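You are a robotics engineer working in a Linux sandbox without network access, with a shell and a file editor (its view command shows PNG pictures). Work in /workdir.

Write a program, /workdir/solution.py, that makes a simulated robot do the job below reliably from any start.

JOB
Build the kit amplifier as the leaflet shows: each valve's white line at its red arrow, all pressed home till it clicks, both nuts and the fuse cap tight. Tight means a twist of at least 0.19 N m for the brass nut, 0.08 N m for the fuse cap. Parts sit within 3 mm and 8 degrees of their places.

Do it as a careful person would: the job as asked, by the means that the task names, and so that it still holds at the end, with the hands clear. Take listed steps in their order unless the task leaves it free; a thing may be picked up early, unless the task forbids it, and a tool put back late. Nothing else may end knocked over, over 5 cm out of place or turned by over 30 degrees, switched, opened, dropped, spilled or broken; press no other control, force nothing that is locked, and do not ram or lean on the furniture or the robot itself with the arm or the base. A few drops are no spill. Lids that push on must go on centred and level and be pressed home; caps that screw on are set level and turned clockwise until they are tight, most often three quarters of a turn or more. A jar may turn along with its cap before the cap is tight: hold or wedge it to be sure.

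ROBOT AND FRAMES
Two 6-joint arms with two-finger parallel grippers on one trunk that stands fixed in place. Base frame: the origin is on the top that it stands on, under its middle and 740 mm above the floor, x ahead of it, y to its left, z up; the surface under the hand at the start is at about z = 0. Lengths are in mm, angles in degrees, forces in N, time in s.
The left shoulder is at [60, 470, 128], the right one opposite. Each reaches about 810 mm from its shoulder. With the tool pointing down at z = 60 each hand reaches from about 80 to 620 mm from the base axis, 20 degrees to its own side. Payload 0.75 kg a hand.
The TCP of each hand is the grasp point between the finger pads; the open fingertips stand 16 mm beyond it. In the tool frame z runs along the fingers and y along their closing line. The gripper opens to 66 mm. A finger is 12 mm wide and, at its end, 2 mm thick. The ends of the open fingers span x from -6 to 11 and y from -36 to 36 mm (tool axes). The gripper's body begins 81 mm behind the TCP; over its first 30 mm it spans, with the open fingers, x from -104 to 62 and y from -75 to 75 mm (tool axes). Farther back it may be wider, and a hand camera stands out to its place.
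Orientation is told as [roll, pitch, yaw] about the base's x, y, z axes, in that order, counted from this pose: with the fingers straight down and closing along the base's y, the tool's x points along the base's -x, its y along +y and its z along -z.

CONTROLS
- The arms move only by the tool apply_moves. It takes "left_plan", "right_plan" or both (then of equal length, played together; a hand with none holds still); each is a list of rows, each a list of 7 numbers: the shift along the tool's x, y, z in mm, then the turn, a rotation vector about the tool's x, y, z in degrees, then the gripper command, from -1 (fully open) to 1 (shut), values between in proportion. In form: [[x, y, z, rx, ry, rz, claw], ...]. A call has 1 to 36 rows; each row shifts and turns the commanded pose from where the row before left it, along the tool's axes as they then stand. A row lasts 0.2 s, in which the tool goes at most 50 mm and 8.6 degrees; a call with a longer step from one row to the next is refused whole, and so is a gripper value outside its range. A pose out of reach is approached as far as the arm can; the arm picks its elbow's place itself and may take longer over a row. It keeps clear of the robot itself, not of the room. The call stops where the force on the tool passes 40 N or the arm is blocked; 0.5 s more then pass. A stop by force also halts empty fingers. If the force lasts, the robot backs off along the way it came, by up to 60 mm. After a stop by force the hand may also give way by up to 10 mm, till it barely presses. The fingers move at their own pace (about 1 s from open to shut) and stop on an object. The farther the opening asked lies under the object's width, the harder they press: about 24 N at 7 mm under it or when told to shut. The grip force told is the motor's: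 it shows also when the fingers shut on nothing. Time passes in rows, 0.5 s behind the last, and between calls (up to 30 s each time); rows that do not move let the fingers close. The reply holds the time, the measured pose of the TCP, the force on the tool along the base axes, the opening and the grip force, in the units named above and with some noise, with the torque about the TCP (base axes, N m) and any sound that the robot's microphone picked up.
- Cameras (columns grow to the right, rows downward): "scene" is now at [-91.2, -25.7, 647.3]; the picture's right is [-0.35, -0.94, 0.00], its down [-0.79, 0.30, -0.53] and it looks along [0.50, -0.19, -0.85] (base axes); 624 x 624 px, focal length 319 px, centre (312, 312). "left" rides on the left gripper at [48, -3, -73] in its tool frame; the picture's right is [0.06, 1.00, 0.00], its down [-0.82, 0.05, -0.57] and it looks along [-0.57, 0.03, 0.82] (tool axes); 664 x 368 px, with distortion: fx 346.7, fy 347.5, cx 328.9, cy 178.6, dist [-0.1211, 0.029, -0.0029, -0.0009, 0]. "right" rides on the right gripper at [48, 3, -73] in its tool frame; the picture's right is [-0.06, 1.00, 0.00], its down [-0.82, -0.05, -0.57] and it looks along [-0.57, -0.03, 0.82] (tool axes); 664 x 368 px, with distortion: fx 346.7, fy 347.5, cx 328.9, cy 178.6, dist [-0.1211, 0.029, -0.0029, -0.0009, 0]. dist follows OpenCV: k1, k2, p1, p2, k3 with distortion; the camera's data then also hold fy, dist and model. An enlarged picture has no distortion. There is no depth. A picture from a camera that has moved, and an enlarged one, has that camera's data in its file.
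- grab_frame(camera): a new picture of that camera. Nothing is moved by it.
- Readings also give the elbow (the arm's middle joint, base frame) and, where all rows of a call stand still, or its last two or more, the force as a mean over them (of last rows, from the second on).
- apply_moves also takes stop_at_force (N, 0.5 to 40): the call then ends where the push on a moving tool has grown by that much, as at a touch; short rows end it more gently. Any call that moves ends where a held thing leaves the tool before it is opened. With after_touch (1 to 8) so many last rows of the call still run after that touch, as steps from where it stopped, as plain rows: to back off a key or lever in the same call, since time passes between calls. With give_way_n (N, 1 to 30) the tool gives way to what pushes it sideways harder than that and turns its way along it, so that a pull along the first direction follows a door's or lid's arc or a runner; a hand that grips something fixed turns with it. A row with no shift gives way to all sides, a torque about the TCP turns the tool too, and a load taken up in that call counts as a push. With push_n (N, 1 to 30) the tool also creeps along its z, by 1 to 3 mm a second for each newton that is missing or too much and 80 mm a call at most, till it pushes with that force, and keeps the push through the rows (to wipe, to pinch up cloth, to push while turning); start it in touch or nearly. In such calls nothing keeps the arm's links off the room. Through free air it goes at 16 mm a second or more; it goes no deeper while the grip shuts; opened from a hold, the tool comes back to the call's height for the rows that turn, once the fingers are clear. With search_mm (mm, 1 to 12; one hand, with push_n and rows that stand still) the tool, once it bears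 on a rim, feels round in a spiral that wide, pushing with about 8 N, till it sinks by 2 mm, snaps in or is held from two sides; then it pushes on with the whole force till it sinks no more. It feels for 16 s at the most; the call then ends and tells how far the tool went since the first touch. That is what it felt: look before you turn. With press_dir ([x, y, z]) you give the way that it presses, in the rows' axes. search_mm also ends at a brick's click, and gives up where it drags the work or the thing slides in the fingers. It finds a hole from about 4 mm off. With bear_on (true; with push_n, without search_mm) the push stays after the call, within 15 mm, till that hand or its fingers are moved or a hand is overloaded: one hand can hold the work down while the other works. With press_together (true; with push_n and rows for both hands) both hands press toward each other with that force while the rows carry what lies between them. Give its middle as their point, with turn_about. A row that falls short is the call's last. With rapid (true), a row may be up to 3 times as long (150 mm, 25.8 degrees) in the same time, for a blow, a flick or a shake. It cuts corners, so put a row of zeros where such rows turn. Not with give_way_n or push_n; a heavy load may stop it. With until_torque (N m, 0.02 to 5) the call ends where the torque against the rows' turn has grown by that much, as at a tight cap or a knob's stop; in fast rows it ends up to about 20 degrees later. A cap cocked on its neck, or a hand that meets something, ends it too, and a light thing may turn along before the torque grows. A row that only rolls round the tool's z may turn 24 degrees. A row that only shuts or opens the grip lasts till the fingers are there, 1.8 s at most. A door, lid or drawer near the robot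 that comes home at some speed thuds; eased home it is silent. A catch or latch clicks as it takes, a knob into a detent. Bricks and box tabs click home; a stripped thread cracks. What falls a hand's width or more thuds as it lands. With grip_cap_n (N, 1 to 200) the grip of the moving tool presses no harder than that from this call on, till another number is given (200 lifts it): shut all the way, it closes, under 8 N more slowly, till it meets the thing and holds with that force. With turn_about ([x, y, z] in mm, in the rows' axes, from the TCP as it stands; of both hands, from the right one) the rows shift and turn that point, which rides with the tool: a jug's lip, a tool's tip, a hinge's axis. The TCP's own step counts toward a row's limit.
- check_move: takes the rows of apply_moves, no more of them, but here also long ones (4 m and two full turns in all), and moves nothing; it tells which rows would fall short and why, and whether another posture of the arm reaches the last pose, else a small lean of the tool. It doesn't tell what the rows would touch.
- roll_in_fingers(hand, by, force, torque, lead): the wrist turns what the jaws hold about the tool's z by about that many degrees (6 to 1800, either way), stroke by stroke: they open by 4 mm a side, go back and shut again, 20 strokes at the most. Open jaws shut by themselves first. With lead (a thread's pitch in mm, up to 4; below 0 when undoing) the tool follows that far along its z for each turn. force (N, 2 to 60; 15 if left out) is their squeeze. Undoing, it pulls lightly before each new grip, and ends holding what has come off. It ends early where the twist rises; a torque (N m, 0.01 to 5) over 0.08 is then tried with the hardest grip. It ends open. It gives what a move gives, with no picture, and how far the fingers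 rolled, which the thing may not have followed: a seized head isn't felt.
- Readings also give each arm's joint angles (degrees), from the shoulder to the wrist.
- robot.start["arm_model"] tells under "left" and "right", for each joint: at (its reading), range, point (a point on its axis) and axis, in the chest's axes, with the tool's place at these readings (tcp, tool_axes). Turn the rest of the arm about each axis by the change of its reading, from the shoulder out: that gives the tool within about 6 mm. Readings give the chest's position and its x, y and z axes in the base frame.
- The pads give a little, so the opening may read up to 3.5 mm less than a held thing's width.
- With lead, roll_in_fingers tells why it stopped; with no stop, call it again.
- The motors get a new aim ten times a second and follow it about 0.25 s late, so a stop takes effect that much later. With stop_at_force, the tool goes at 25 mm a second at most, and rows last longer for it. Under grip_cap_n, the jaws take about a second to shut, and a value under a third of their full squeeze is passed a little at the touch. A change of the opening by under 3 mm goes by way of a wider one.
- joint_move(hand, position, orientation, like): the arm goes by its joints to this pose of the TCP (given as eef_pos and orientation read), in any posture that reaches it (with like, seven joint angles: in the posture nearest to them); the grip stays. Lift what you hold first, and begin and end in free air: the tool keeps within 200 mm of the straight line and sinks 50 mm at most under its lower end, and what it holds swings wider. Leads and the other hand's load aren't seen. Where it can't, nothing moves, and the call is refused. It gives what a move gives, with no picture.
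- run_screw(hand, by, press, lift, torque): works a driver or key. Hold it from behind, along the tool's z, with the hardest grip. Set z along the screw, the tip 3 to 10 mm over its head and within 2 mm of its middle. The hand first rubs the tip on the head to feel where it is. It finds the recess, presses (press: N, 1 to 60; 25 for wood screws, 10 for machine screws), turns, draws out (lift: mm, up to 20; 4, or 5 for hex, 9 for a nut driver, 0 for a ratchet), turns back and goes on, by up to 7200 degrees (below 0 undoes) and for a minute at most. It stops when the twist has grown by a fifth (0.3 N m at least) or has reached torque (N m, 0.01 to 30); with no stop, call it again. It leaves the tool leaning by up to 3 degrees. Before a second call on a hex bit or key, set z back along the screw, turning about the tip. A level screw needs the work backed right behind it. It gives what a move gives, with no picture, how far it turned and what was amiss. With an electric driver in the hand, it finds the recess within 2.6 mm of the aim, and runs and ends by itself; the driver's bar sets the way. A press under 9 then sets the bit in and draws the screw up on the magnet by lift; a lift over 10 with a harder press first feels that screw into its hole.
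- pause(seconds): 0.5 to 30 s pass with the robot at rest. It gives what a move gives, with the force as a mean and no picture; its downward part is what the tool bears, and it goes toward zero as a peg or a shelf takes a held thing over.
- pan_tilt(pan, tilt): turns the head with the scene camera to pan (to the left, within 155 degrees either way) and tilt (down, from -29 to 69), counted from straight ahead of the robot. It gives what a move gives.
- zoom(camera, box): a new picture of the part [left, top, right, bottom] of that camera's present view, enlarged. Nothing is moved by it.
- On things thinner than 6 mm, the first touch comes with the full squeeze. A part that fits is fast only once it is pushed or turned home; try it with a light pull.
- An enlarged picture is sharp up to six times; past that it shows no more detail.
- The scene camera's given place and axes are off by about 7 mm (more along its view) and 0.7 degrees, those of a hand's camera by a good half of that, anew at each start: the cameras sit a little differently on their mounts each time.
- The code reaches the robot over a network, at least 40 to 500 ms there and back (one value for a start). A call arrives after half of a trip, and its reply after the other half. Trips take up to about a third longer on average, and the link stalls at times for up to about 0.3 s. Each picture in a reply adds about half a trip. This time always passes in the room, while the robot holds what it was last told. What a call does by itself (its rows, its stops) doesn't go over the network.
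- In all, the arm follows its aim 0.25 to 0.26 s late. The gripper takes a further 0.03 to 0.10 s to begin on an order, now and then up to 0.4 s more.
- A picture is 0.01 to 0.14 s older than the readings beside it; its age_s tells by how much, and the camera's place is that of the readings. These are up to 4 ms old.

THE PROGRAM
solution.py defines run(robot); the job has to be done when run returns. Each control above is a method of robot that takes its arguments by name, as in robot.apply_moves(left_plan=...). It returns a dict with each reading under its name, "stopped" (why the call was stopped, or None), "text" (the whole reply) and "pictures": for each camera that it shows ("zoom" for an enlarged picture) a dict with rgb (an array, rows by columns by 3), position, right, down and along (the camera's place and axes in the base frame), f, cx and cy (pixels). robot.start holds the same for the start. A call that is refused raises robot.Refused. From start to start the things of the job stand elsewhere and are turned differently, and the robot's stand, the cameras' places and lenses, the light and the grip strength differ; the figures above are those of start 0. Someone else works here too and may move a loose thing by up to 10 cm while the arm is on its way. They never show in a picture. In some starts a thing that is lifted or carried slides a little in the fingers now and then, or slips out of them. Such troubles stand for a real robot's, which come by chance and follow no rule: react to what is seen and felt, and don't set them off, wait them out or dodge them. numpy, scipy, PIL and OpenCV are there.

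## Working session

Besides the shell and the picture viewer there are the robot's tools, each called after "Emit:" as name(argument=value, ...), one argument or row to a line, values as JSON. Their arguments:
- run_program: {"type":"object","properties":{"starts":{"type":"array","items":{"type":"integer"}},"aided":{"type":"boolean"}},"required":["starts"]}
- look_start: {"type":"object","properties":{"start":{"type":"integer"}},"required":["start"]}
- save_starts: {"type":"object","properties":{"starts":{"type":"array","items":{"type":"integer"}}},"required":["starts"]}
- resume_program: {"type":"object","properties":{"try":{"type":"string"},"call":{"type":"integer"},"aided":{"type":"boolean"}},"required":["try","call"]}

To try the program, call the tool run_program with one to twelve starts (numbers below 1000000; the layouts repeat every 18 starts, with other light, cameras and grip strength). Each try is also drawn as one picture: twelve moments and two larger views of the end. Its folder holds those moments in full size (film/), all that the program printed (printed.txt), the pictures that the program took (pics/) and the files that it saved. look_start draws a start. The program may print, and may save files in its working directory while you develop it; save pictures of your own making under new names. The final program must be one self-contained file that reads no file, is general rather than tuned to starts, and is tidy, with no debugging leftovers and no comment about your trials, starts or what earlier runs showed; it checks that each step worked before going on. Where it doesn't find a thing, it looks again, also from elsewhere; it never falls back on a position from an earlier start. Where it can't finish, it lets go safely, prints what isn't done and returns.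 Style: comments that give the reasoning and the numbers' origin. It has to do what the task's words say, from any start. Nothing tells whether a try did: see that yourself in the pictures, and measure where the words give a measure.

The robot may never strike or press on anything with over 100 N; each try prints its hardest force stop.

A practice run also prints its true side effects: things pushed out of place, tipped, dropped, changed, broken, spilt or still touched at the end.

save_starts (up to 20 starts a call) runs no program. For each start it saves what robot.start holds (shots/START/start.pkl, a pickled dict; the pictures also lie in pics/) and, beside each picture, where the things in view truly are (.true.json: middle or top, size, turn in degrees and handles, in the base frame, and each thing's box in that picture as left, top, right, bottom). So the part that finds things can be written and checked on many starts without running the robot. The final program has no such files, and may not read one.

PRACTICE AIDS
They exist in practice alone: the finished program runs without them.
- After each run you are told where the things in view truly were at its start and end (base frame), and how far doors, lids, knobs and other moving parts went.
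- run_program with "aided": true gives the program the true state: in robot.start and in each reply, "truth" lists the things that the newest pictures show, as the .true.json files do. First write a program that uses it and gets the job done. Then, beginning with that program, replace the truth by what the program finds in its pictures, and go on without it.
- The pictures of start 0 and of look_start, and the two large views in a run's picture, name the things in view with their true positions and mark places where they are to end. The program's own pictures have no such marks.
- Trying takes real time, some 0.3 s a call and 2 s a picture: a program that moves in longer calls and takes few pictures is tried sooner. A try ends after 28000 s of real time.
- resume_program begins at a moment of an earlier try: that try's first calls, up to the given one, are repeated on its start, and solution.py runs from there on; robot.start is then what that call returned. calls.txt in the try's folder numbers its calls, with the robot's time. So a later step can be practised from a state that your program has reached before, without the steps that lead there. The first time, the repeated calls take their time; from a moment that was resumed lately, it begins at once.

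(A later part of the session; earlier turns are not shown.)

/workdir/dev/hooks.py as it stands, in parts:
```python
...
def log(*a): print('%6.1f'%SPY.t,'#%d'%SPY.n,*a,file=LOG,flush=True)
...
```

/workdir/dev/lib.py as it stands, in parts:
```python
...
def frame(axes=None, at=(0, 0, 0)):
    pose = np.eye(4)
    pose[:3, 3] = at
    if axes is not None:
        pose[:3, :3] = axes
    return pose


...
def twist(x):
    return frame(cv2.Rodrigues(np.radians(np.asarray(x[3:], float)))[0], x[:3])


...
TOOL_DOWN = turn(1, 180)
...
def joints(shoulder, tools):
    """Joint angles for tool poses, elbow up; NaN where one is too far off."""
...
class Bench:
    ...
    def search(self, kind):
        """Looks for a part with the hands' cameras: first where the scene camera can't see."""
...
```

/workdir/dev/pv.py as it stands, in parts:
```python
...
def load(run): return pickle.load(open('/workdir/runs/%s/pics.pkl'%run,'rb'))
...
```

```bash
cd /workdir && tail -n +15 runs/017_start14/log.txt | cut -c1-175 | head -22;  tail -n +15 runs/017_start10/log.txt | cut -c1-175 | head -24; python3 - <<'E'
import pickle
L=pickle.load(open('/workdir/runs/017_start14/calls.pkl','rb'))
print([(c['n'],c['r']['right_width']) for c in L if c['by'][0]=='send' and 'jaws' in c['by']][:12])
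E
```

```text
  52.3 #39 PICK fuse right at [ 312.8 -419.    20. ] lean 0 tilt 0 open 24.0 score 0.66
  76.8 #41    look locate 0.66 moved(tool) [ 0.5 -0.4  0. ] turn 0.0 w 24.3 true-mine [ 0.7 -0.9  0. ] yaw -90 tilt 0 z [4.0, 36.0]
  83.8 #45 MOUNT fuse [115. -68.]
  90.0 #47    look check_hold 0.39 moved(tool) [-0.6 -0.1 -0.2] turn 0.7 w 5.1 true-mine [ 0.2  0.7 -0.1] yaw -91 tilt 2 z [79.0, 111.0]
  90.0 #48    chassis right sup 0.37 hits 37 [-0.2 -1.1 -0.5  0.   0.   0.3] UNSOUND (False,) False
  95.7 #52      hover(4) [-0.7 -0.  18.4  0.2 -0.   0.1] F [-1.9, -2.4, -1.0] [0.03, -0.06, 0.01] w 5.1 
  98.3 #53      lower 7 [-0.6  1.5  6.3  0.3  0.1  0.1] F [-1.9, -2.5, -1.5] [0.01, -0.06, 0.02] w 5.1 
  99.9 #54      lower -2 [-0.9 -0.2  4.3 -0.5  0.1 -0. ] F [-0.9, -2.9, 12.8] [-0.27, 0.17, 0.05] w 5.1 
 101.9 #55      press 5  [-0.9 -0.2  4.4 -0.5  0.1 -0. ] F [-1.08, -2.75, 7.47] [-0.12, 0.06, 0.05] w 5.1 unsynced
 103.7 #56      press 7  [-0.8 -0.4  4.4 -0.6  0.1 -0. ] F [-1.26, -3.12, 9.94] [-0.07, 0.03, 0.01] w 5.1 unsynced
 105.5 #57      press 9  [-0.7 -0.5  4.3 -0.6  0.1 -0. ] F [-1.72, -3.55, 11.45] [-0.24, 0.17, 0.03] w 5.1 unsynced
 105.5 #58    look check_hold 0.49 moved(tool) [-3.  -0.2 -0. ] turn 0.4 w 5.1 true-mine [-1.8 -1.2 -3.8] yaw -90 tilt 3 z [54.0, 86.0]
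 105.5 #58    inserted False [] tool lean 1
 107.8 #59      lower 24  F [0.7, -0.5, -0.9] [0.07, -0.02, 0.01] w 5.1 unsynced
 108.6 #61    look check_hold 0.48 moved(tool) [ 5.3  0.5 -0.1] turn 0.0 w 5.1 true-mine [ 1.6  2.6 -4.2] yaw -90 tilt 4 z [72.0, 104.0]
 108.6 #62    chassis right sup 0.38 hits 38 [-0.5 -0.1 -0.7 -0.   0.   0.1] UNSOUND (False,) False
 115.4 #67      hover(5) [-1.3 -0.2 17.9 -0.2  0.2 -0.1] F [1.0, 0.5, 0.4] [0.0, 0.05, 0.08] w 5.1 
 118.0 #68      lower 7 [-0.3 -1.5  7.5 -0.6  0.  -0.2] F [-1.0, -3.4, -1.8] [0.13, -0.14, 0.02] w 5.1 
 119.8 #69      lower -2 [-0.2 -1.3  0.5 -0.4 -0.  -0.2] F [-0.4, -0.5, 4.4] [-0.05, 0.12, 0.04] w 5.1 
 121.6 #70      press 5  [-0.3 -1.6  0.4 -0.6  0.  -0.1] F [0.07, -1.0, 7.39] [-0.09, 0.1, 0.06] w 5.1 unsynced
 121.6 #71    look check_hold 0.45 moved(tool) [-2.8 -0.3  0. ] turn 0.1 w 5.1 true-mine [-2.9 -2.5  0.3] yaw -90 tilt 2 z [54.0, 86.0]
 121.6 #71    inserted True [] tool lean 1
  52.9 #39 PICK fuse right at [ 263.6 -417.7   20. ] lean 0 tilt 0 open 24.0 score 0.65
  78.8 #41    look locate 0.66 moved(tool) [-1.5  0.8  0. ] turn 0.0 w 24.3 true-mine [ 0.1  0.8 -0. ] yaw -90 tilt 0 z [4.0, 36.0]
  88.6 #47 MOUNT fuse [115. -68.]
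  95.0 #49    look check_hold 0.64 moved(tool) [-0.5 -0.2 -0.2] turn 0.8 w 4.9 true-mine [0.1 0.9 0.6] yaw -89 tilt 1 z [78.0, 110.0]
  95.0 #50    chassis right sup 0.38 hits 41 [-0.7  0.5 -0.4 -0.   0.   0.2] UNSOUND (False,) False
 100.0 #53      hover(3) [ 0.2  0.2 17.8  0.2  0.1 -0.5] F [0.8, -0.5, -0.7] [0.08, 0.0, 0.02] w 4.9 
 102.7 #54      lower 7 [ 0.5  0.5  6.8  0.3  0.  -0. ] F [1.0, 1.4, 1.7] [-0.2, 0.2, 0.05] w 4.9 
 104.4 #55      lower -2 [ 0.2  0.3  0.   0.   0.  -0.1] F [-1.9, -3.1, 4.8] [-0.01, -0.03, 0.01] w 4.9 
 106.3 #56      press 5  [ 0.3  0.2  0.   0.   0.  -0.1] F [-1.65, -3.11, 7.16] [-0.21, 0.05, 0.01] w 4.9 unsynced
 106.3 #57    look check_hold 0.50 moved(tool) [-2.4 -0.3  0. ] turn 0.4 w 4.9 true-mine [-1.2 -1.   0.5] yaw -89 tilt 1 z [54.0, 86.0]
 106.3 #57    inserted True [] tool lean 1
 110.7 #61    chassis right sup 0.60 hits 160 [-0.6  0.3 -0.2  0.   0.   0.1]  () 
 110.7 #62    look confirm 0.50 moved(tool) [ 0.3 -0.   0.1] turn 0.7 w 24.1 true-mine [0.3 0.2 0.1] yaw 151 tilt 0 z [54.0, 86.0]
 110.7 #62    mounted true-mine [ 0.2 -0.1  0. ] yaw 151 tilt 0 z [54.0, 86.0] likeness 0.45
 110.7 #62 PICK fuse cap right at [ 181.2 -387.1   15. ] lean 0 tilt 0 open 40.0 score 0.73
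 118.2 #64    look locate 0.56 moved(tool) [-1.3  0.4  0. ] turn 0.0 w 40.1 true-mine [ 1.6  1.2 -0.2] yaw 79 tilt 0 z [0.0, 30.0]
 119.7 #65       [apply_moves] right hand out of reach, approached as far as the arm can: row 2 (row 2: the arm would meet the robot's body; short by 4.0 mm and 0.0 degrees)
 120.6 #66       [apply_moves] right hand out of reach, approached as far as the arm can: row 1 (row 1: the arm would meet the robot's body; short by 4.0 mm and 2.0 degrees)
 126.3 #71       [apply_moves] right hand out of reach, approached as far as the arm can: row 1 (row 1: the arm would meet the robot's body; short by 9.0 mm and 0.0 degrees)
 127.2 #72       [apply_moves] right hand out of reach, approached as far as the arm can: row 1 (row 1: the arm would meet the robot's body; short by 29.0 mm and 2.0 degrees)
 128.2 #73       [apply_moves] right hand out of reach, approached as far as the arm can: row 1 (row 1: the arm would meet the robot's body; short by 29.0 mm and 2.0 degrees)
 129.1 #74       [apply_moves] right hand out of reach, approached as far as the arm can: row 1 (row 1: the arm would meet the robot's body; short by 28.0 mm and 2.0 degrees)
 130.1 #75       [apply_moves] right hand out of reach, approached as far as the arm can: row 1 (row 1: the arm would meet the robot's body; short by 28.0 mm and 2.0 degrees)
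 131.5 #76 RECOVER Trouble('the fingers do not hold the fuse cap') ['build', 'advance', 'deliver', 'pick', 'feel_hold']
[(44, 5.2), (72, 24.5), (91, 0.0), (92, 14.0), (119, 0.0), (120, 13.9), (148, 0.0), (149, 13.6), (177, 0.0), (178, 14.1), (205, 0.0), (206, 14.0)]
```

```bash
cd /workdir && grep -A8 -m1 "PICK fuse cap" runs/017_start14/log.txt | cut -c1-200; grep -A200 -m1 "MOUNT valve shield" runs/017_start13/log.txt | grep -v "chassis \(left\|right\|scene\) sup 0.[5-9]" | cut -c1-150 | sed -e 's/ F \[.*w / w /' -e 's/likeness.*//' | head -100
```

```text
 125.4 #76 PICK fuse cap right at [ 176.1 -412.6   15. ] lean 0 tilt 0 open 40.0 score 0.73
 130.8 #77       [apply_moves] right hand out of reach, approached as far as the arm can: row 20 (row 20: the arm would meet the robot's body; short by 15.0 mm and 0.0 degrees)
 130.8 #78    look locate 0.59 moved(tool) [-0.8  0.1  0. ] turn 0.0 w 40.0 true-mine [0.2 0.1 0. ] yaw 48 tilt 0 z [0.0, 30.0]
 132.7 #80       [apply_moves] right hand out of reach, approached as far as the arm can: row 1 (row 1: the arm would meet the robot's body; short by 9.0 mm and 0.0 degrees)
 133.5 #81       [apply_moves] right hand out of reach, approached as far as the arm can: row 1 (row 1: the arm would meet the robot's body; short by 14.0 mm and 8.0 degrees)
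 134.3 #82       [apply_moves] right hand out of reach, approached as far as the arm can: row 1 (row 1: the arm would meet the robot's body; short by 13.0 mm and 7.0 degrees)
 135.1 #83       [apply_moves] right hand out of reach, approached as far as the arm can: row 1 (row 1: the arm would meet the robot's body; short by 14.0 mm and 7.0 degrees)
 135.9 #84       [apply_moves] right hand out of reach, approached as far as the arm can: row 1 (row 1: the arm would meet the robot's body; short by 13.0 mm and 7.0 degrees)
 137.5 #86       [apply_moves] right hand out of reach, approached as far as the arm can: row 1 (row 1: the arm would meet the robot's body; short by 9.0 mm and 0.0 degrees)
 190.3 #94 MOUNT valve shield [35. -8.]
 195.4 #96    look check_hold 0.56 moved(tool) [-0.3 -0.1  0.7] turn 0.1 w 26.2 true-mine [ 0.4 -1.   1. ] yaw 20 tilt 0 z [120.0, 168.0]
 204.2 #102      hover(5) [-1.6  1.6 63.4  0.3  0.5  0.2] w 26.2 
 207.2 #103      lower 51 [ 0.  -0.3 54.2  0.1  0.2  0.2] w 26.2 
 211.6 #105      hover(2) [ 0.4 -0.4 11.9 -0.1 -0.2  0.1] w 26.2 
 214.4 #106      lower 1 [-0.4  0.2  2.2  0.2  0.2  0.1] w 26.2 
 216.1 #107       [apply_moves] heard: snap
 216.1 #107      lower -2 [-0.4  0.2 -0.9  0.   0.   0.1] w 26.2 
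 216.1 #107    inserted True ['snap'] tool lean 0
 219.3 #111    look confirm 0.42 moved(tool) [-0.2  0.2  0.8] turn 0.7 w 46.4 true-mine [0.4 0.1 0.8] yaw 20 tilt 0 z [50.0, 98.0]
 219.3 #111    mounted true-mine [0.2 0.4 0. ] yaw 20 tilt 0 z [50.0, 98.0] 
 219.3 #111 PRESS HOME small valve
 229.4 #116      press 10   w 0.0 unsynced
 232.5 #118    pressed []
 232.5 #118 PRESS HOME valve shield
 242.8 #124      press 10   w 24.6 unsynced
 245.8 #126    pressed []
 245.8 #126 PRESS HOME small valve
 255.6 #132      press 10   w 0.0 unsynced
 258.7 #134    pressed []
 258.7 #134 PICK valve shield right at [ 152.7 -115.9   24. ] lean 0 tilt 12 open 46.0 score 0.87
 262.1 #136    look locate 0.77 moved(tool) [-0.6  0.5 -0.1] turn 0.0 w 46.4 true-mine [0.  1.1 0.1] yaw -60 tilt 0 z [0.0, 48.0]
 270.1 #140 MOUNT valve shield [-35.  -8.]
 276.8 #142    look check_hold 0.47 moved(tool) [-0.4  0.4  0.6] turn 0.6 w 26.1 true-mine [-0.3  0.2  1.4] yaw -61 tilt 1 z [120.0, 168.0]
 281.5 #145      hover(2) [ 0.2 -0.3 62.5  0.2  0.2  0.2] w 26.1 
 284.4 #146      lower 51 [ 0.7  0.3 51.5  0.2  0.2 -0. ] w 26.1 
 292.9 #151      hover(5) [-0.6  1.3 11.2  0.   0.7 -0.1] w 26.1 
 295.8 #152      lower 1 [-1.6  0.1  6.6 -0.3  0.7  0.3] w 26.1 
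 300.4 #153       [apply_moves] the right tool went since the first touch: [-0.9, 1.4, -7.6] | heard: pop | stopped in row 2 (right hand): it sank and
 300.4 #153      press 8 {'search_mm': 5} [-2.4 -2.2 -1.3 -1.   1.4  0. ] w 26.2 unsynced
 300.4 #153    inserted True ['pop'] tool lean 13
 304.9 #158    look confirm 0.76 moved(tool) [-0.2  0.1  0.2] turn 0.7 w 46.3 true-mine [-0.3  0.6  1.3] yaw -120 tilt 0 z [51.0, 99.0]
 304.9 #158    mounted true-mine [-0.2  0.5  1. ] yaw -120 tilt 0 z [51.0, 99.0] 
 304.9 #158 PRESS HOME small valve
 319.3 #166       [apply_moves] heard: snap
 319.3 #166      press 10   w 0.3 unsynced
 322.4 #168    pressed ['snap']
 322.4 #168 PRESS HOME valve shield
 334.5 #176       [apply_moves] heard: snap
 336.6 #177      press 10   w 24.1 unsynced
 337.6 #178       [joint_move] heard: pop
 339.7 #179    pressed ['snap']
 339.7 #179 PRESS HOME small valve
 347.9 #184       [apply_moves] heard: snap
 349.9 #185      press 10   w 0.1 unsynced
 353.1 #187    pressed ['snap']
 353.1 #187 PICK lamp lens right at [ 448.4 -423.2    8.5] lean 0 tilt 12 open 36.0 score 0.90
 358.5 #189    look locate 0.78 moved(tool) [ 1.  -0.5  0.2] turn 0.0 w 35.9 no truth
 370.9 #196 MOUNT lamp lens [-115.  -68.]
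 377.3 #198    look check_hold 0.31 moved(tool) [-0.8  0.2 -0.4] turn 0.0 w 17.1 no truth
 386.0 #204      hover(5) [-1.2 -0.7 13.7 -0.  -0.3  0. ] w 17.1 
 388.9 #205      lower 2 [ 2.7  0.6  7.7  0.3 -1.  -0.2] w 17.1 
 393.9 #206       [apply_moves] the right tool went since the first touch: [-1.5, -2.5, -7.9] | heard: snap | stopped in row 2 (right hand): it sank a
 393.9 #206      press 8 {'search_mm': 5} [ 0.3  0.7 -0.6  0.6 -2.5 -0.3] w 17.1 unsynced
 393.9 #206    inserted True ['snap'] tool lean 15
 398.1 #211    look confirm 0.83 moved(tool) [-0.5  0.  -0.3] turn 0.5 w 35.8 no truth
 398.1 #211    mounted no truth 
 398.1 #211 PICK pointer knob left at [459.9 302.8   9.3] lean 0 tilt 0 open 45.0 score 0.84
 410.2 #214    look locate 0.75 moved(tool) [ 1.7 -1.3 -0. ] turn 0.0 w 45.1 true-mine [ 2.8 -0.6  0.7] yaw 89 tilt 0 z [0.0, 19.0]
 410.2 #214 PICK pointer knob left at [457.8 303.2   9.4] lean 0 tilt 0 open 45.0 score 0.84
 417.6 #216    look locate 0.77 moved(tool) [ 0.5  0.6 -0. ] turn 0.0 w 45.1 true-mine [3.  0.1 0.7] yaw 1 tilt 0 z [0.0, 19.0]
 430.1 #223 MOUNT pointer knob [-30. -66.]
 438.1 #225    look check_hold 0.56 moved(tool) [ 0.3  0.  -0.4] turn 1.0 w 27.2 true-mine [0.3 0.9 0. ] yaw -1 tilt 1 z [75.0, 95.0]
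 444.3 #229      hover(3) [-0.6 -0.1 13.9 -0.3  0.1 -0.1] w 27.2 
 447.0 #230      lower 4 [ 0.3  0.   3.3 -0.1 -0.  -0.1] w 27.2 
 448.6 #231       [apply_moves] heard: snap
 448.6 #231      lower -2 [ 0.8  0.   0.5 -0.  -0.1 -0. ] w 27.2 
 448.6 #231    inserted True ['snap'] tool lean 1
 452.4 #235    look confirm 0.74 moved(tool) [-0.1  0.2 -0.4] turn 1.0 w 37.9 true-mine [0.2 0.4 0.2] yaw -3 tilt 0 z [53.0, 72.0]
 452.4 #235    mounted true-mine [0.5 0.5 0.7] yaw -3 tilt 0 z [53.0, 72.0] 
 452.4 #235 PICK pointer knob left at [223.1 289.8   9.4] lean 0 tilt 0 open 45.0 score 0.91
 459.0 #237    look locate 0.82 moved(tool) [ 1.3  0.7 -0. ] turn 0.0 w 45.1 no truth
 459.0 #237 PICK pointer knob left at [221.7 290.    9.4] lean 0 tilt 12 open 45.0 score 0.91
 467.2 #239    look locate 0.72 moved(tool) [ 0.   0.8 -0.1] turn 0.0 w 45.1 no truth
 478.2 #245 MOUNT pointer knob [ 30. -66.]
 485.9 #247    look check_hold 0.60 moved(tool) [-0.1  0.   0.1] turn 0.8 w 27.0 true-mine [ -1.3  59.7 -22.7] yaw -3 tilt 0 z [53.0, 72.0]
 494.6 #253      hover(5) [-0.4 -1.5 14.7 -0.4  0.5  0.2] w 27.0 
 497.5 #254      lower 4 [ 0.2  0.6  8.6  0.2 -0.4  0.1] w 27.0 
 500.1 #255       [apply_moves] the left tool went since the first touch: [0.1, 0.0, -0.9] | heard: snap | stopped in row 2 (left hand): it sank and b
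 500.1 #255      press 8 {'search_mm': 5} [ 0.7  0.9 -0.5  0.5 -0.9 -0. ] w 27.0 unsynced
 500.1 #255    inserted True ['snap'] tool lean 14
 504.4 #260    look confirm 0.70 moved(tool) [-0.6  0.3  0.2] turn 0.9 w 45.9 true-mine [-3.4 60.6  0.7] yaw -3 tilt 0 z [53.0, 72.0]
 504.4 #260    mounted true-mine [-2.8 60.4  0.7] yaw -3 tilt 0 z [53.0, 72.0] 
 511.4 #262 END small valve true-mine [0.2 0.4 1. ] yaw -0 tilt 0 z [51.0, 108.0]
 511.4 #262 END small valve true-mine [-0.2  0.5  1. ] yaw -1 tilt 0 z [51.0, 108.0]
 511.4 #262 END valve shield true-mine [0.2 0.4 0. ] yaw 20 tilt 0 z [50.0, 98.0]
 511.4 #262 END valve shield true-mine [-0.2  0.5  0. ] yaw -121 tilt 0 z [50.0, 98.0]
 511.4 #262 END lamp lens no truth
 511.4 #262 END pointer knob true-mine [0.5 0.5 0.7] yaw -3 tilt 0 z [53.0, 72.0]
 511.4 #262 END pointer knob true-mine [-2.8 60.4  0.7] yaw -3 tilt 0 z [53.0, 72.0]
```

```bash
cd /workdir && cat > tmp/s1.py <<'E'
import pickle,glob,re,sys,numpy as np
rows=[]
for d in sorted(glob.glob('/workdir/runs/01[57]_start*')):
    L={c['n']:c for c in pickle.load(open(d+'/calls.pkl','rb'))}
    for l in open(d+'/log.txt'):
        m=re.search(r'#(\d+) +hover\((\d)\) \[([^\]]*)\]',l)
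        if m:
            c=L[int(m[1])]; arm='left' if 'left_plan' in c['kw'] else 'right'
            e=np.array(m[3].split(),float); q=c['r'][arm+'_joint angles']
            rows.append((q[3],q[1],q[4],q[5],int(m[2]),np.hypot(*e[:2]),arm=='left'))
rows.sort()
for r in rows: print('elbow %.0f sh %.0f roll %.0f pitch %.0f calls %d err %.1f %s'%(*r[:6],'L' if r[6] else 'R'),end=' | ')
E
python3 tmp/s1.py; cat > tmp/s2.py <<'E'
import sys; sys.path[:0]=['/workdir/dev']
from lib import *
import pickle
np.set_printoptions(precision=2,suppress=True,linewidth=200)
L=pickle.load(open('/workdir/runs/%s/calls.pkl'%sys.argv[1],'rb')); name=sys.argv[2]; a,b=int(sys.argv[3]),int(sys.argv[4])
S=np.array([60,470 if name=='left' else -470,128.]); cmd=None
def pose(p,o): return frame(Rotation.from_euler('xyz',o,degrees=True).as_matrix(),p)@TOOL_DOWN
for c in L:
    if c['name']=='joint_move' and c['kw']['hand']==name: cmd=pose(c['kw']['position'],c['kw']['orientation'])
    if c['name']=='apply_moves' and name+'_plan' in c['kw'] and cmd is not None:
        qs=[]
        for r in c['kw'][name+'_plan']: cmd=cmd@twist(r[:6]); qs.append(joints(S,cmd))
        q=joints(S,pose(c['r'][name+'_eef_pos'],c['r'][name+'_orientation']))
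        if a<=c['n']<=b: print(c['n'],len(qs),'lead-q0',qs[-2]-q0,'rest-q',qs[-1]-q,'moved',q-q0)
        q0=q
print(q)
E
echo; python3 tmp/s2.py 017_start13 right 146 152;  python3 tmp/s2.py 017_start13 right 199 205; python3 tmp/s2.py 017_start9 right 73 79
```

```text
elbow 51 sh 40 roll 3 pitch 76 calls 5 err 1.3 L | elbow 52 sh 36 roll -4 pitch 91 calls 5 err 1.5 L | elbow 57 sh 38 roll -3 pitch 88 calls 5 err 1.9 R | elbow 57 sh 38 roll -2 pitch 88 calls 2 err 0.4 R | elbow 58 sh 40 roll 2 pitch 73 calls 5 err 1.4 R | elbow 63 sh 36 roll -4 pitch 70 calls 5 err 1.6 L | elbow 64 sh 28 roll 3 pitch 80 calls 2 err 0.4 R | elbow 64 sh 28 roll 4 pitch 80 calls 1 err 0.3 R | elbow 66 sh 30 roll 1 pitch 82 calls 4 err 0.3 L | elbow 71 sh 30 roll 4 pitch 72 calls 4 err 0.3 R | elbow 72 sh 31 roll 3 pitch 76 calls 3 err 0.6 L | elbow 72 sh 23 roll -3 pitch 87 calls 5 err 2.3 R | elbow 72 sh 26 roll 2 pitch 84 calls 4 err 0.1 R | elbow 72 sh 29 roll 3 pitch 70 calls 5 err 1.4 R | elbow 72 sh 22 roll -3 pitch 87 calls 3 err 0.4 R | elbow 73 sh 25 roll 2 pitch 82 calls 2 err 0.4 R | elbow 79 sh 24 roll -3 pitch 79 calls 2 err 0.6 R | elbow 79 sh 25 roll -3 pitch 79 calls 2 err 0.2 R | elbow 79 sh 24 roll -3 pitch 79 calls 5 err 1.1 R | elbow 79 sh 25 roll -2 pitch 79 calls 4 err 0.1 R | elbow 86 sh 17 roll -12 pitch 81 calls 5 err 1.1 R | elbow 87 sh 17 roll -12 pitch 81 calls 2 err 0.2 R | elbow 89 sh 13 roll -2 pitch 76 calls 1 err 0.3 R | elbow 89 sh 18 roll 2 pitch 74 calls 2 err 0.5 R | elbow 89 sh 13 roll -0 pitch 76 calls 5 err 0.5 R | elbow 90 sh 13 roll -2 pitch 76 calls 4 err 0.7 R | elbow 90 sh 14 roll -2 pitch 75 calls 5 err 0.8 R | elbow 90 sh 14 roll -4 pitch 75 calls 5 err 2.3 R | elbow 91 sh 14 roll -5 pitch 75 calls 5 err 1.3 R | elbow 91 sh 13 roll -2 pitch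 74 calls 5 err 1.5 R | elbow 106 sh 3 roll 2 pitch 72 calls 5 err 0.8 R | elbow 112 sh 1 roll 0 pitch 68 calls 4 err 0.7 R | elbow 113 sh -0 roll 0 pitch 68 calls 5 err 1.3 R | elbow 115 sh -1 roll 2 pitch 69 calls 3 err 0.3 R | 
146 10 lead-q0 [-0.29 -0.87  1.84  0.32 -2.34 -0.46] rest-q [-0.16 -1.22 -0.72  0.32  0.06 -0.25] moved [-0.03 -0.04  2.17  0.01 -2.13 -0.04]
147 10 lead-q0 [-0.24  0.82  5.34  0.52 -6.98 -1.4 ] rest-q [-0.05 -1.   -0.81  0.03 -0.04 -0.22] moved [-0.11  0.92  5.77  0.52 -6.67 -0.79]
148 3 lead-q0 [-0.2   0.17 -1.39  0.07 -0.05 -0.16] rest-q [-0.06 -1.41 -0.75  0.12  0.24 -0.14] moved [-0.01  0.64 -0.27 -0.05 -0.29 -0.01]
149 3 lead-q0 [ 0.   -2.55 -0.14  0.07 -0.05 -0.16] rest-q [-0.04 -1.17 -0.67  0.12  0.14 -0.2 ] moved [ 0.01 -0.46  0.15 -0.05 -0.19  0.05]
150 3 lead-q0 [ 0.12 -1.12 -0.1   0.07 -0.05 -0.16] rest-q [-0.01 -1.27 -0.65  0.21  0.11 -0.18] moved [-0.01  0.04  0.16 -0.14 -0.17  0.03]
151 3 lead-q0 [ 0.37 -2.22 -0.1   0.07 -0.06 -0.16] rest-q [ 0.04 -1.08 -1.05  0.21  0.33 -0.01] moved [ 0.02 -0.27  0.56 -0.15 -0.38 -0.14]
152 10 lead-q0 [-0.03  0.63 -0.18  0.47 -1.04 -0.66] rest-q [ 0.1  -0.61 -0.68  0.05 -0.01  0.26] moved [-0.12  0.39  0.29  0.44 -0.8  -0.69]
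[  0.39 -21.76 102.42  -2.69 102.     0.83]
200 3 lead-q0 [ 0.44 -3.03  2.16  0.14 -2.61  0.45] rest-q [-0.01 -1.71  0.14  0.14 -0.05  0.11] moved [ 0.15 -0.4   1.49 -0.03 -2.07  0.05]
201 3 lead-q0 [ 0.25 -2.92  1.27  0.11 -0.3   0.09] rest-q [ 0.05 -1.71 -0.44  0.06  0.14  0.15] moved [-0.01 -0.27  1.16  0.05 -0.44 -0.06]
202 3 lead-q0 [ 0.24 -2.88 -0.44  0.11 -0.3   0.09] rest-q [ 0.04 -1.63  0.01  0.05 -0.38  0.08] moved [-0.01 -0.32 -0.18  0.06  0.08  0.  ]
203 3 lead-q0 [ 0.18 -0.72  0.32  0.11 -0.3   0.09] rest-q [ 0.06 -1.49 -0.94  0.1  -0.06  0.17] moved [-0.04 -0.09  0.87  0.01 -0.24 -0.08]
204 3 lead-q0 [ 0.32 -0.84 -1.23  0.11 -0.3   0.09] rest-q [ 0.04 -1.54 -0.18  0.14 -0.62  0.03] moved [ 0.02 -0.02 -0.52 -0.03  0.32  0.05]
205 10 lead-q0 [ 0.07  0.35  0.37  0.21 -1.78  0.04] rest-q [ 0.03 -1.13 -0.19 -0.01  0.32  0.  ] moved [ 0.02  0.53  0.33  0.21 -1.64  0.05]
[  0.39 -21.76 102.42  -2.69 102.     0.83]
74 4 lead-q0 [ 0.63 -0.04  1.04 -0.53 -1.37 -0.28] rest-q [ 0.17 -1.12 -0.37 -0.05 -0.05  0.  ] moved [ 0.14  0.4   0.91 -0.37 -1.11 -0.33]
75 3 lead-q0 [ 0.62 -1.29 -0.18 -0.06 -0.1  -0.35] rest-q [ 0.04 -1.16 -0.3  -0.09 -0.14 -0.1 ] moved [ 0.25  0.01 -0.03  0.04  0.04 -0.25]
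76 3 lead-q0 [-0.32 -1.17 -0.3  -0.06 -0.1  -0.35] rest-q [-0.03 -1.09 -0.39 -0.02 -0.22 -0.27] moved [ 0.02 -0.05  0.05 -0.04  0.12 -0.08]
77 3 lead-q0 [-0.4  -0.35 -0.96 -0.06 -0.1  -0.35] rest-q [-0.01 -1.04 -0.44 -0.08 -0.33 -0.29] moved [-0.05  0.02 -0.04  0.02  0.23 -0.06]
78 3 lead-q0 [-0.32 -0.57 -0.67 -0.1  -0.61  0.65] rest-q [-0.07 -1.07 -0.35 -0.03  0.09 -0.14] moved [ 0.04  0.01 -0.06 -0.04 -0.5   0.53]
79 10 lead-q0 [-0.14  0.05  1.54 -0.09 -1.89  0.56] rest-q [ 0.02 -0.95 -0.75  0.12  0.25 -0.08] moved [-0.09  0.41  1.78 -0.2  -1.96  0.4 ]
[  0.55 -21.6  101.57  -1.01  98.39   3.2 ]
```

```bash
cd /workdir && cat dev/e4.py | cut -c1-200; python3 - <<'E'
import sys; sys.path[:0]=['/workdir/dev']
from lib import *
import pickle
np.set_printoptions(precision=0,suppress=True,linewidth=200)
for run,ns in(('017_start10',(64,65,71,72)),('017_start14',(77,80,82))):
  for c in pickle.load(open('/workdir/runs/%s/calls.pkl'%run,'rb')):
    if c['n'] in ns and 'right_eef_pos' in c['r']: r=c['r']; print(c['n'],r['right_eef_pos'],r['right_orientation'],r['right_joint angles'])
E
```

```text
def experiment(b):
    rb=b.robot; a=b.arms['right']; b.park(a); J=[0,1,2,4]; out=open('o.txt','w')
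    def P(*x): print(*x,file=out,flush=True)
    def jm(q):
        goal=links(a.shoulder,q)[-1]; turns=Rotation.from_matrix((goal@TOOL_DOWN)[:3,:3]).as_euler("xyz",degrees=True)
        a.read(rb.joint_move(hand=a.name,position=goal[:3,3].tolist(),orientation=turns.tolist(),like=a.reply["right_joint angles"])); a.command=goal
    for r in (520,):
        T=down(a.shoulder+put(turn(2,20),r*EX)+(0,0,62),20); b.go(a,T); q0=a.q.copy(); c0=q0-slack(q0)[0]; jm(c0); P('r',r,(c0-q0)[J])
        for j,amp in ((2,2),(1,2),(4,1),(4,.5)):
            for v in (amp,-amp,0,amp,-amp,0):
                d=np.zeros(6); d[j]=v; t=rb.t
                jm(c0+d); q1=a.q.copy(); t=rb.t-t
                a.send([[0,0,0,0,0,0,-1]]); P('j',j,'v',v,(q1-q0)[J],'later',(a.q-q0)[J],'%.1f'%t)
    # the pole
    a=b.arms['left']; b.park(a); a.sync()
    for yaw in (0,45,90,135,180,-135,-90,-45):
        for az,z in ((0,40),(90,40),(45,200)):
            T0=down(put(turn(2,az),(200,0,z)),yaw-60)
            if a.solve(T0) is None: continue
            st=untwist(inverse(a.command)@T0); d=T0[:3,:3].T@put(turn(2,az),-5*EX)
            try: r=rb.check_move(left_plan=[[*map(float,st),-1]]+[[*map(float,d),0,0,0,-1]]*34); P(yaw-60,az,z,r['text'][:300])
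            except Exception as e: P(e)
    print('.'*2000)
65 [176.0, -387.1, 63.7] [-2.1, 0.3, -114.6] [32.9, -33.5, 0.0, 153.0, 2.2, 61.3, 146.4]
71 [175.0, -388.0, 59.9] [-2.8, -1.0, -115.6] [32.8, -31.9, 0.0, 153.0, 2.1, 61.2, 147.4]
72 [174.9, -388.0, 59.8] [-2.8, -1.0, -115.6] [32.9, -31.9, 0.0, 153.0, 2.1, 61.2, 147.4]
77 [172.4, -414.8, 92.1] [0.7, -1.1, 176.3] [26.3, -41.2, 0.0, 150.9, -0.1, 71.5, -150.1]
80 [172.5, -415.1, 91.4] [1.0, -1.2, 176.3] [26.5, -41.0, 0.0, 150.9, -0.3, 71.5, -149.8]
82 [172.4, -414.9, 90.6] [1.1, -1.5, 176.3] [26.5, -40.5, 0.0, 150.9, -0.3, 71.4, -149.8]
```

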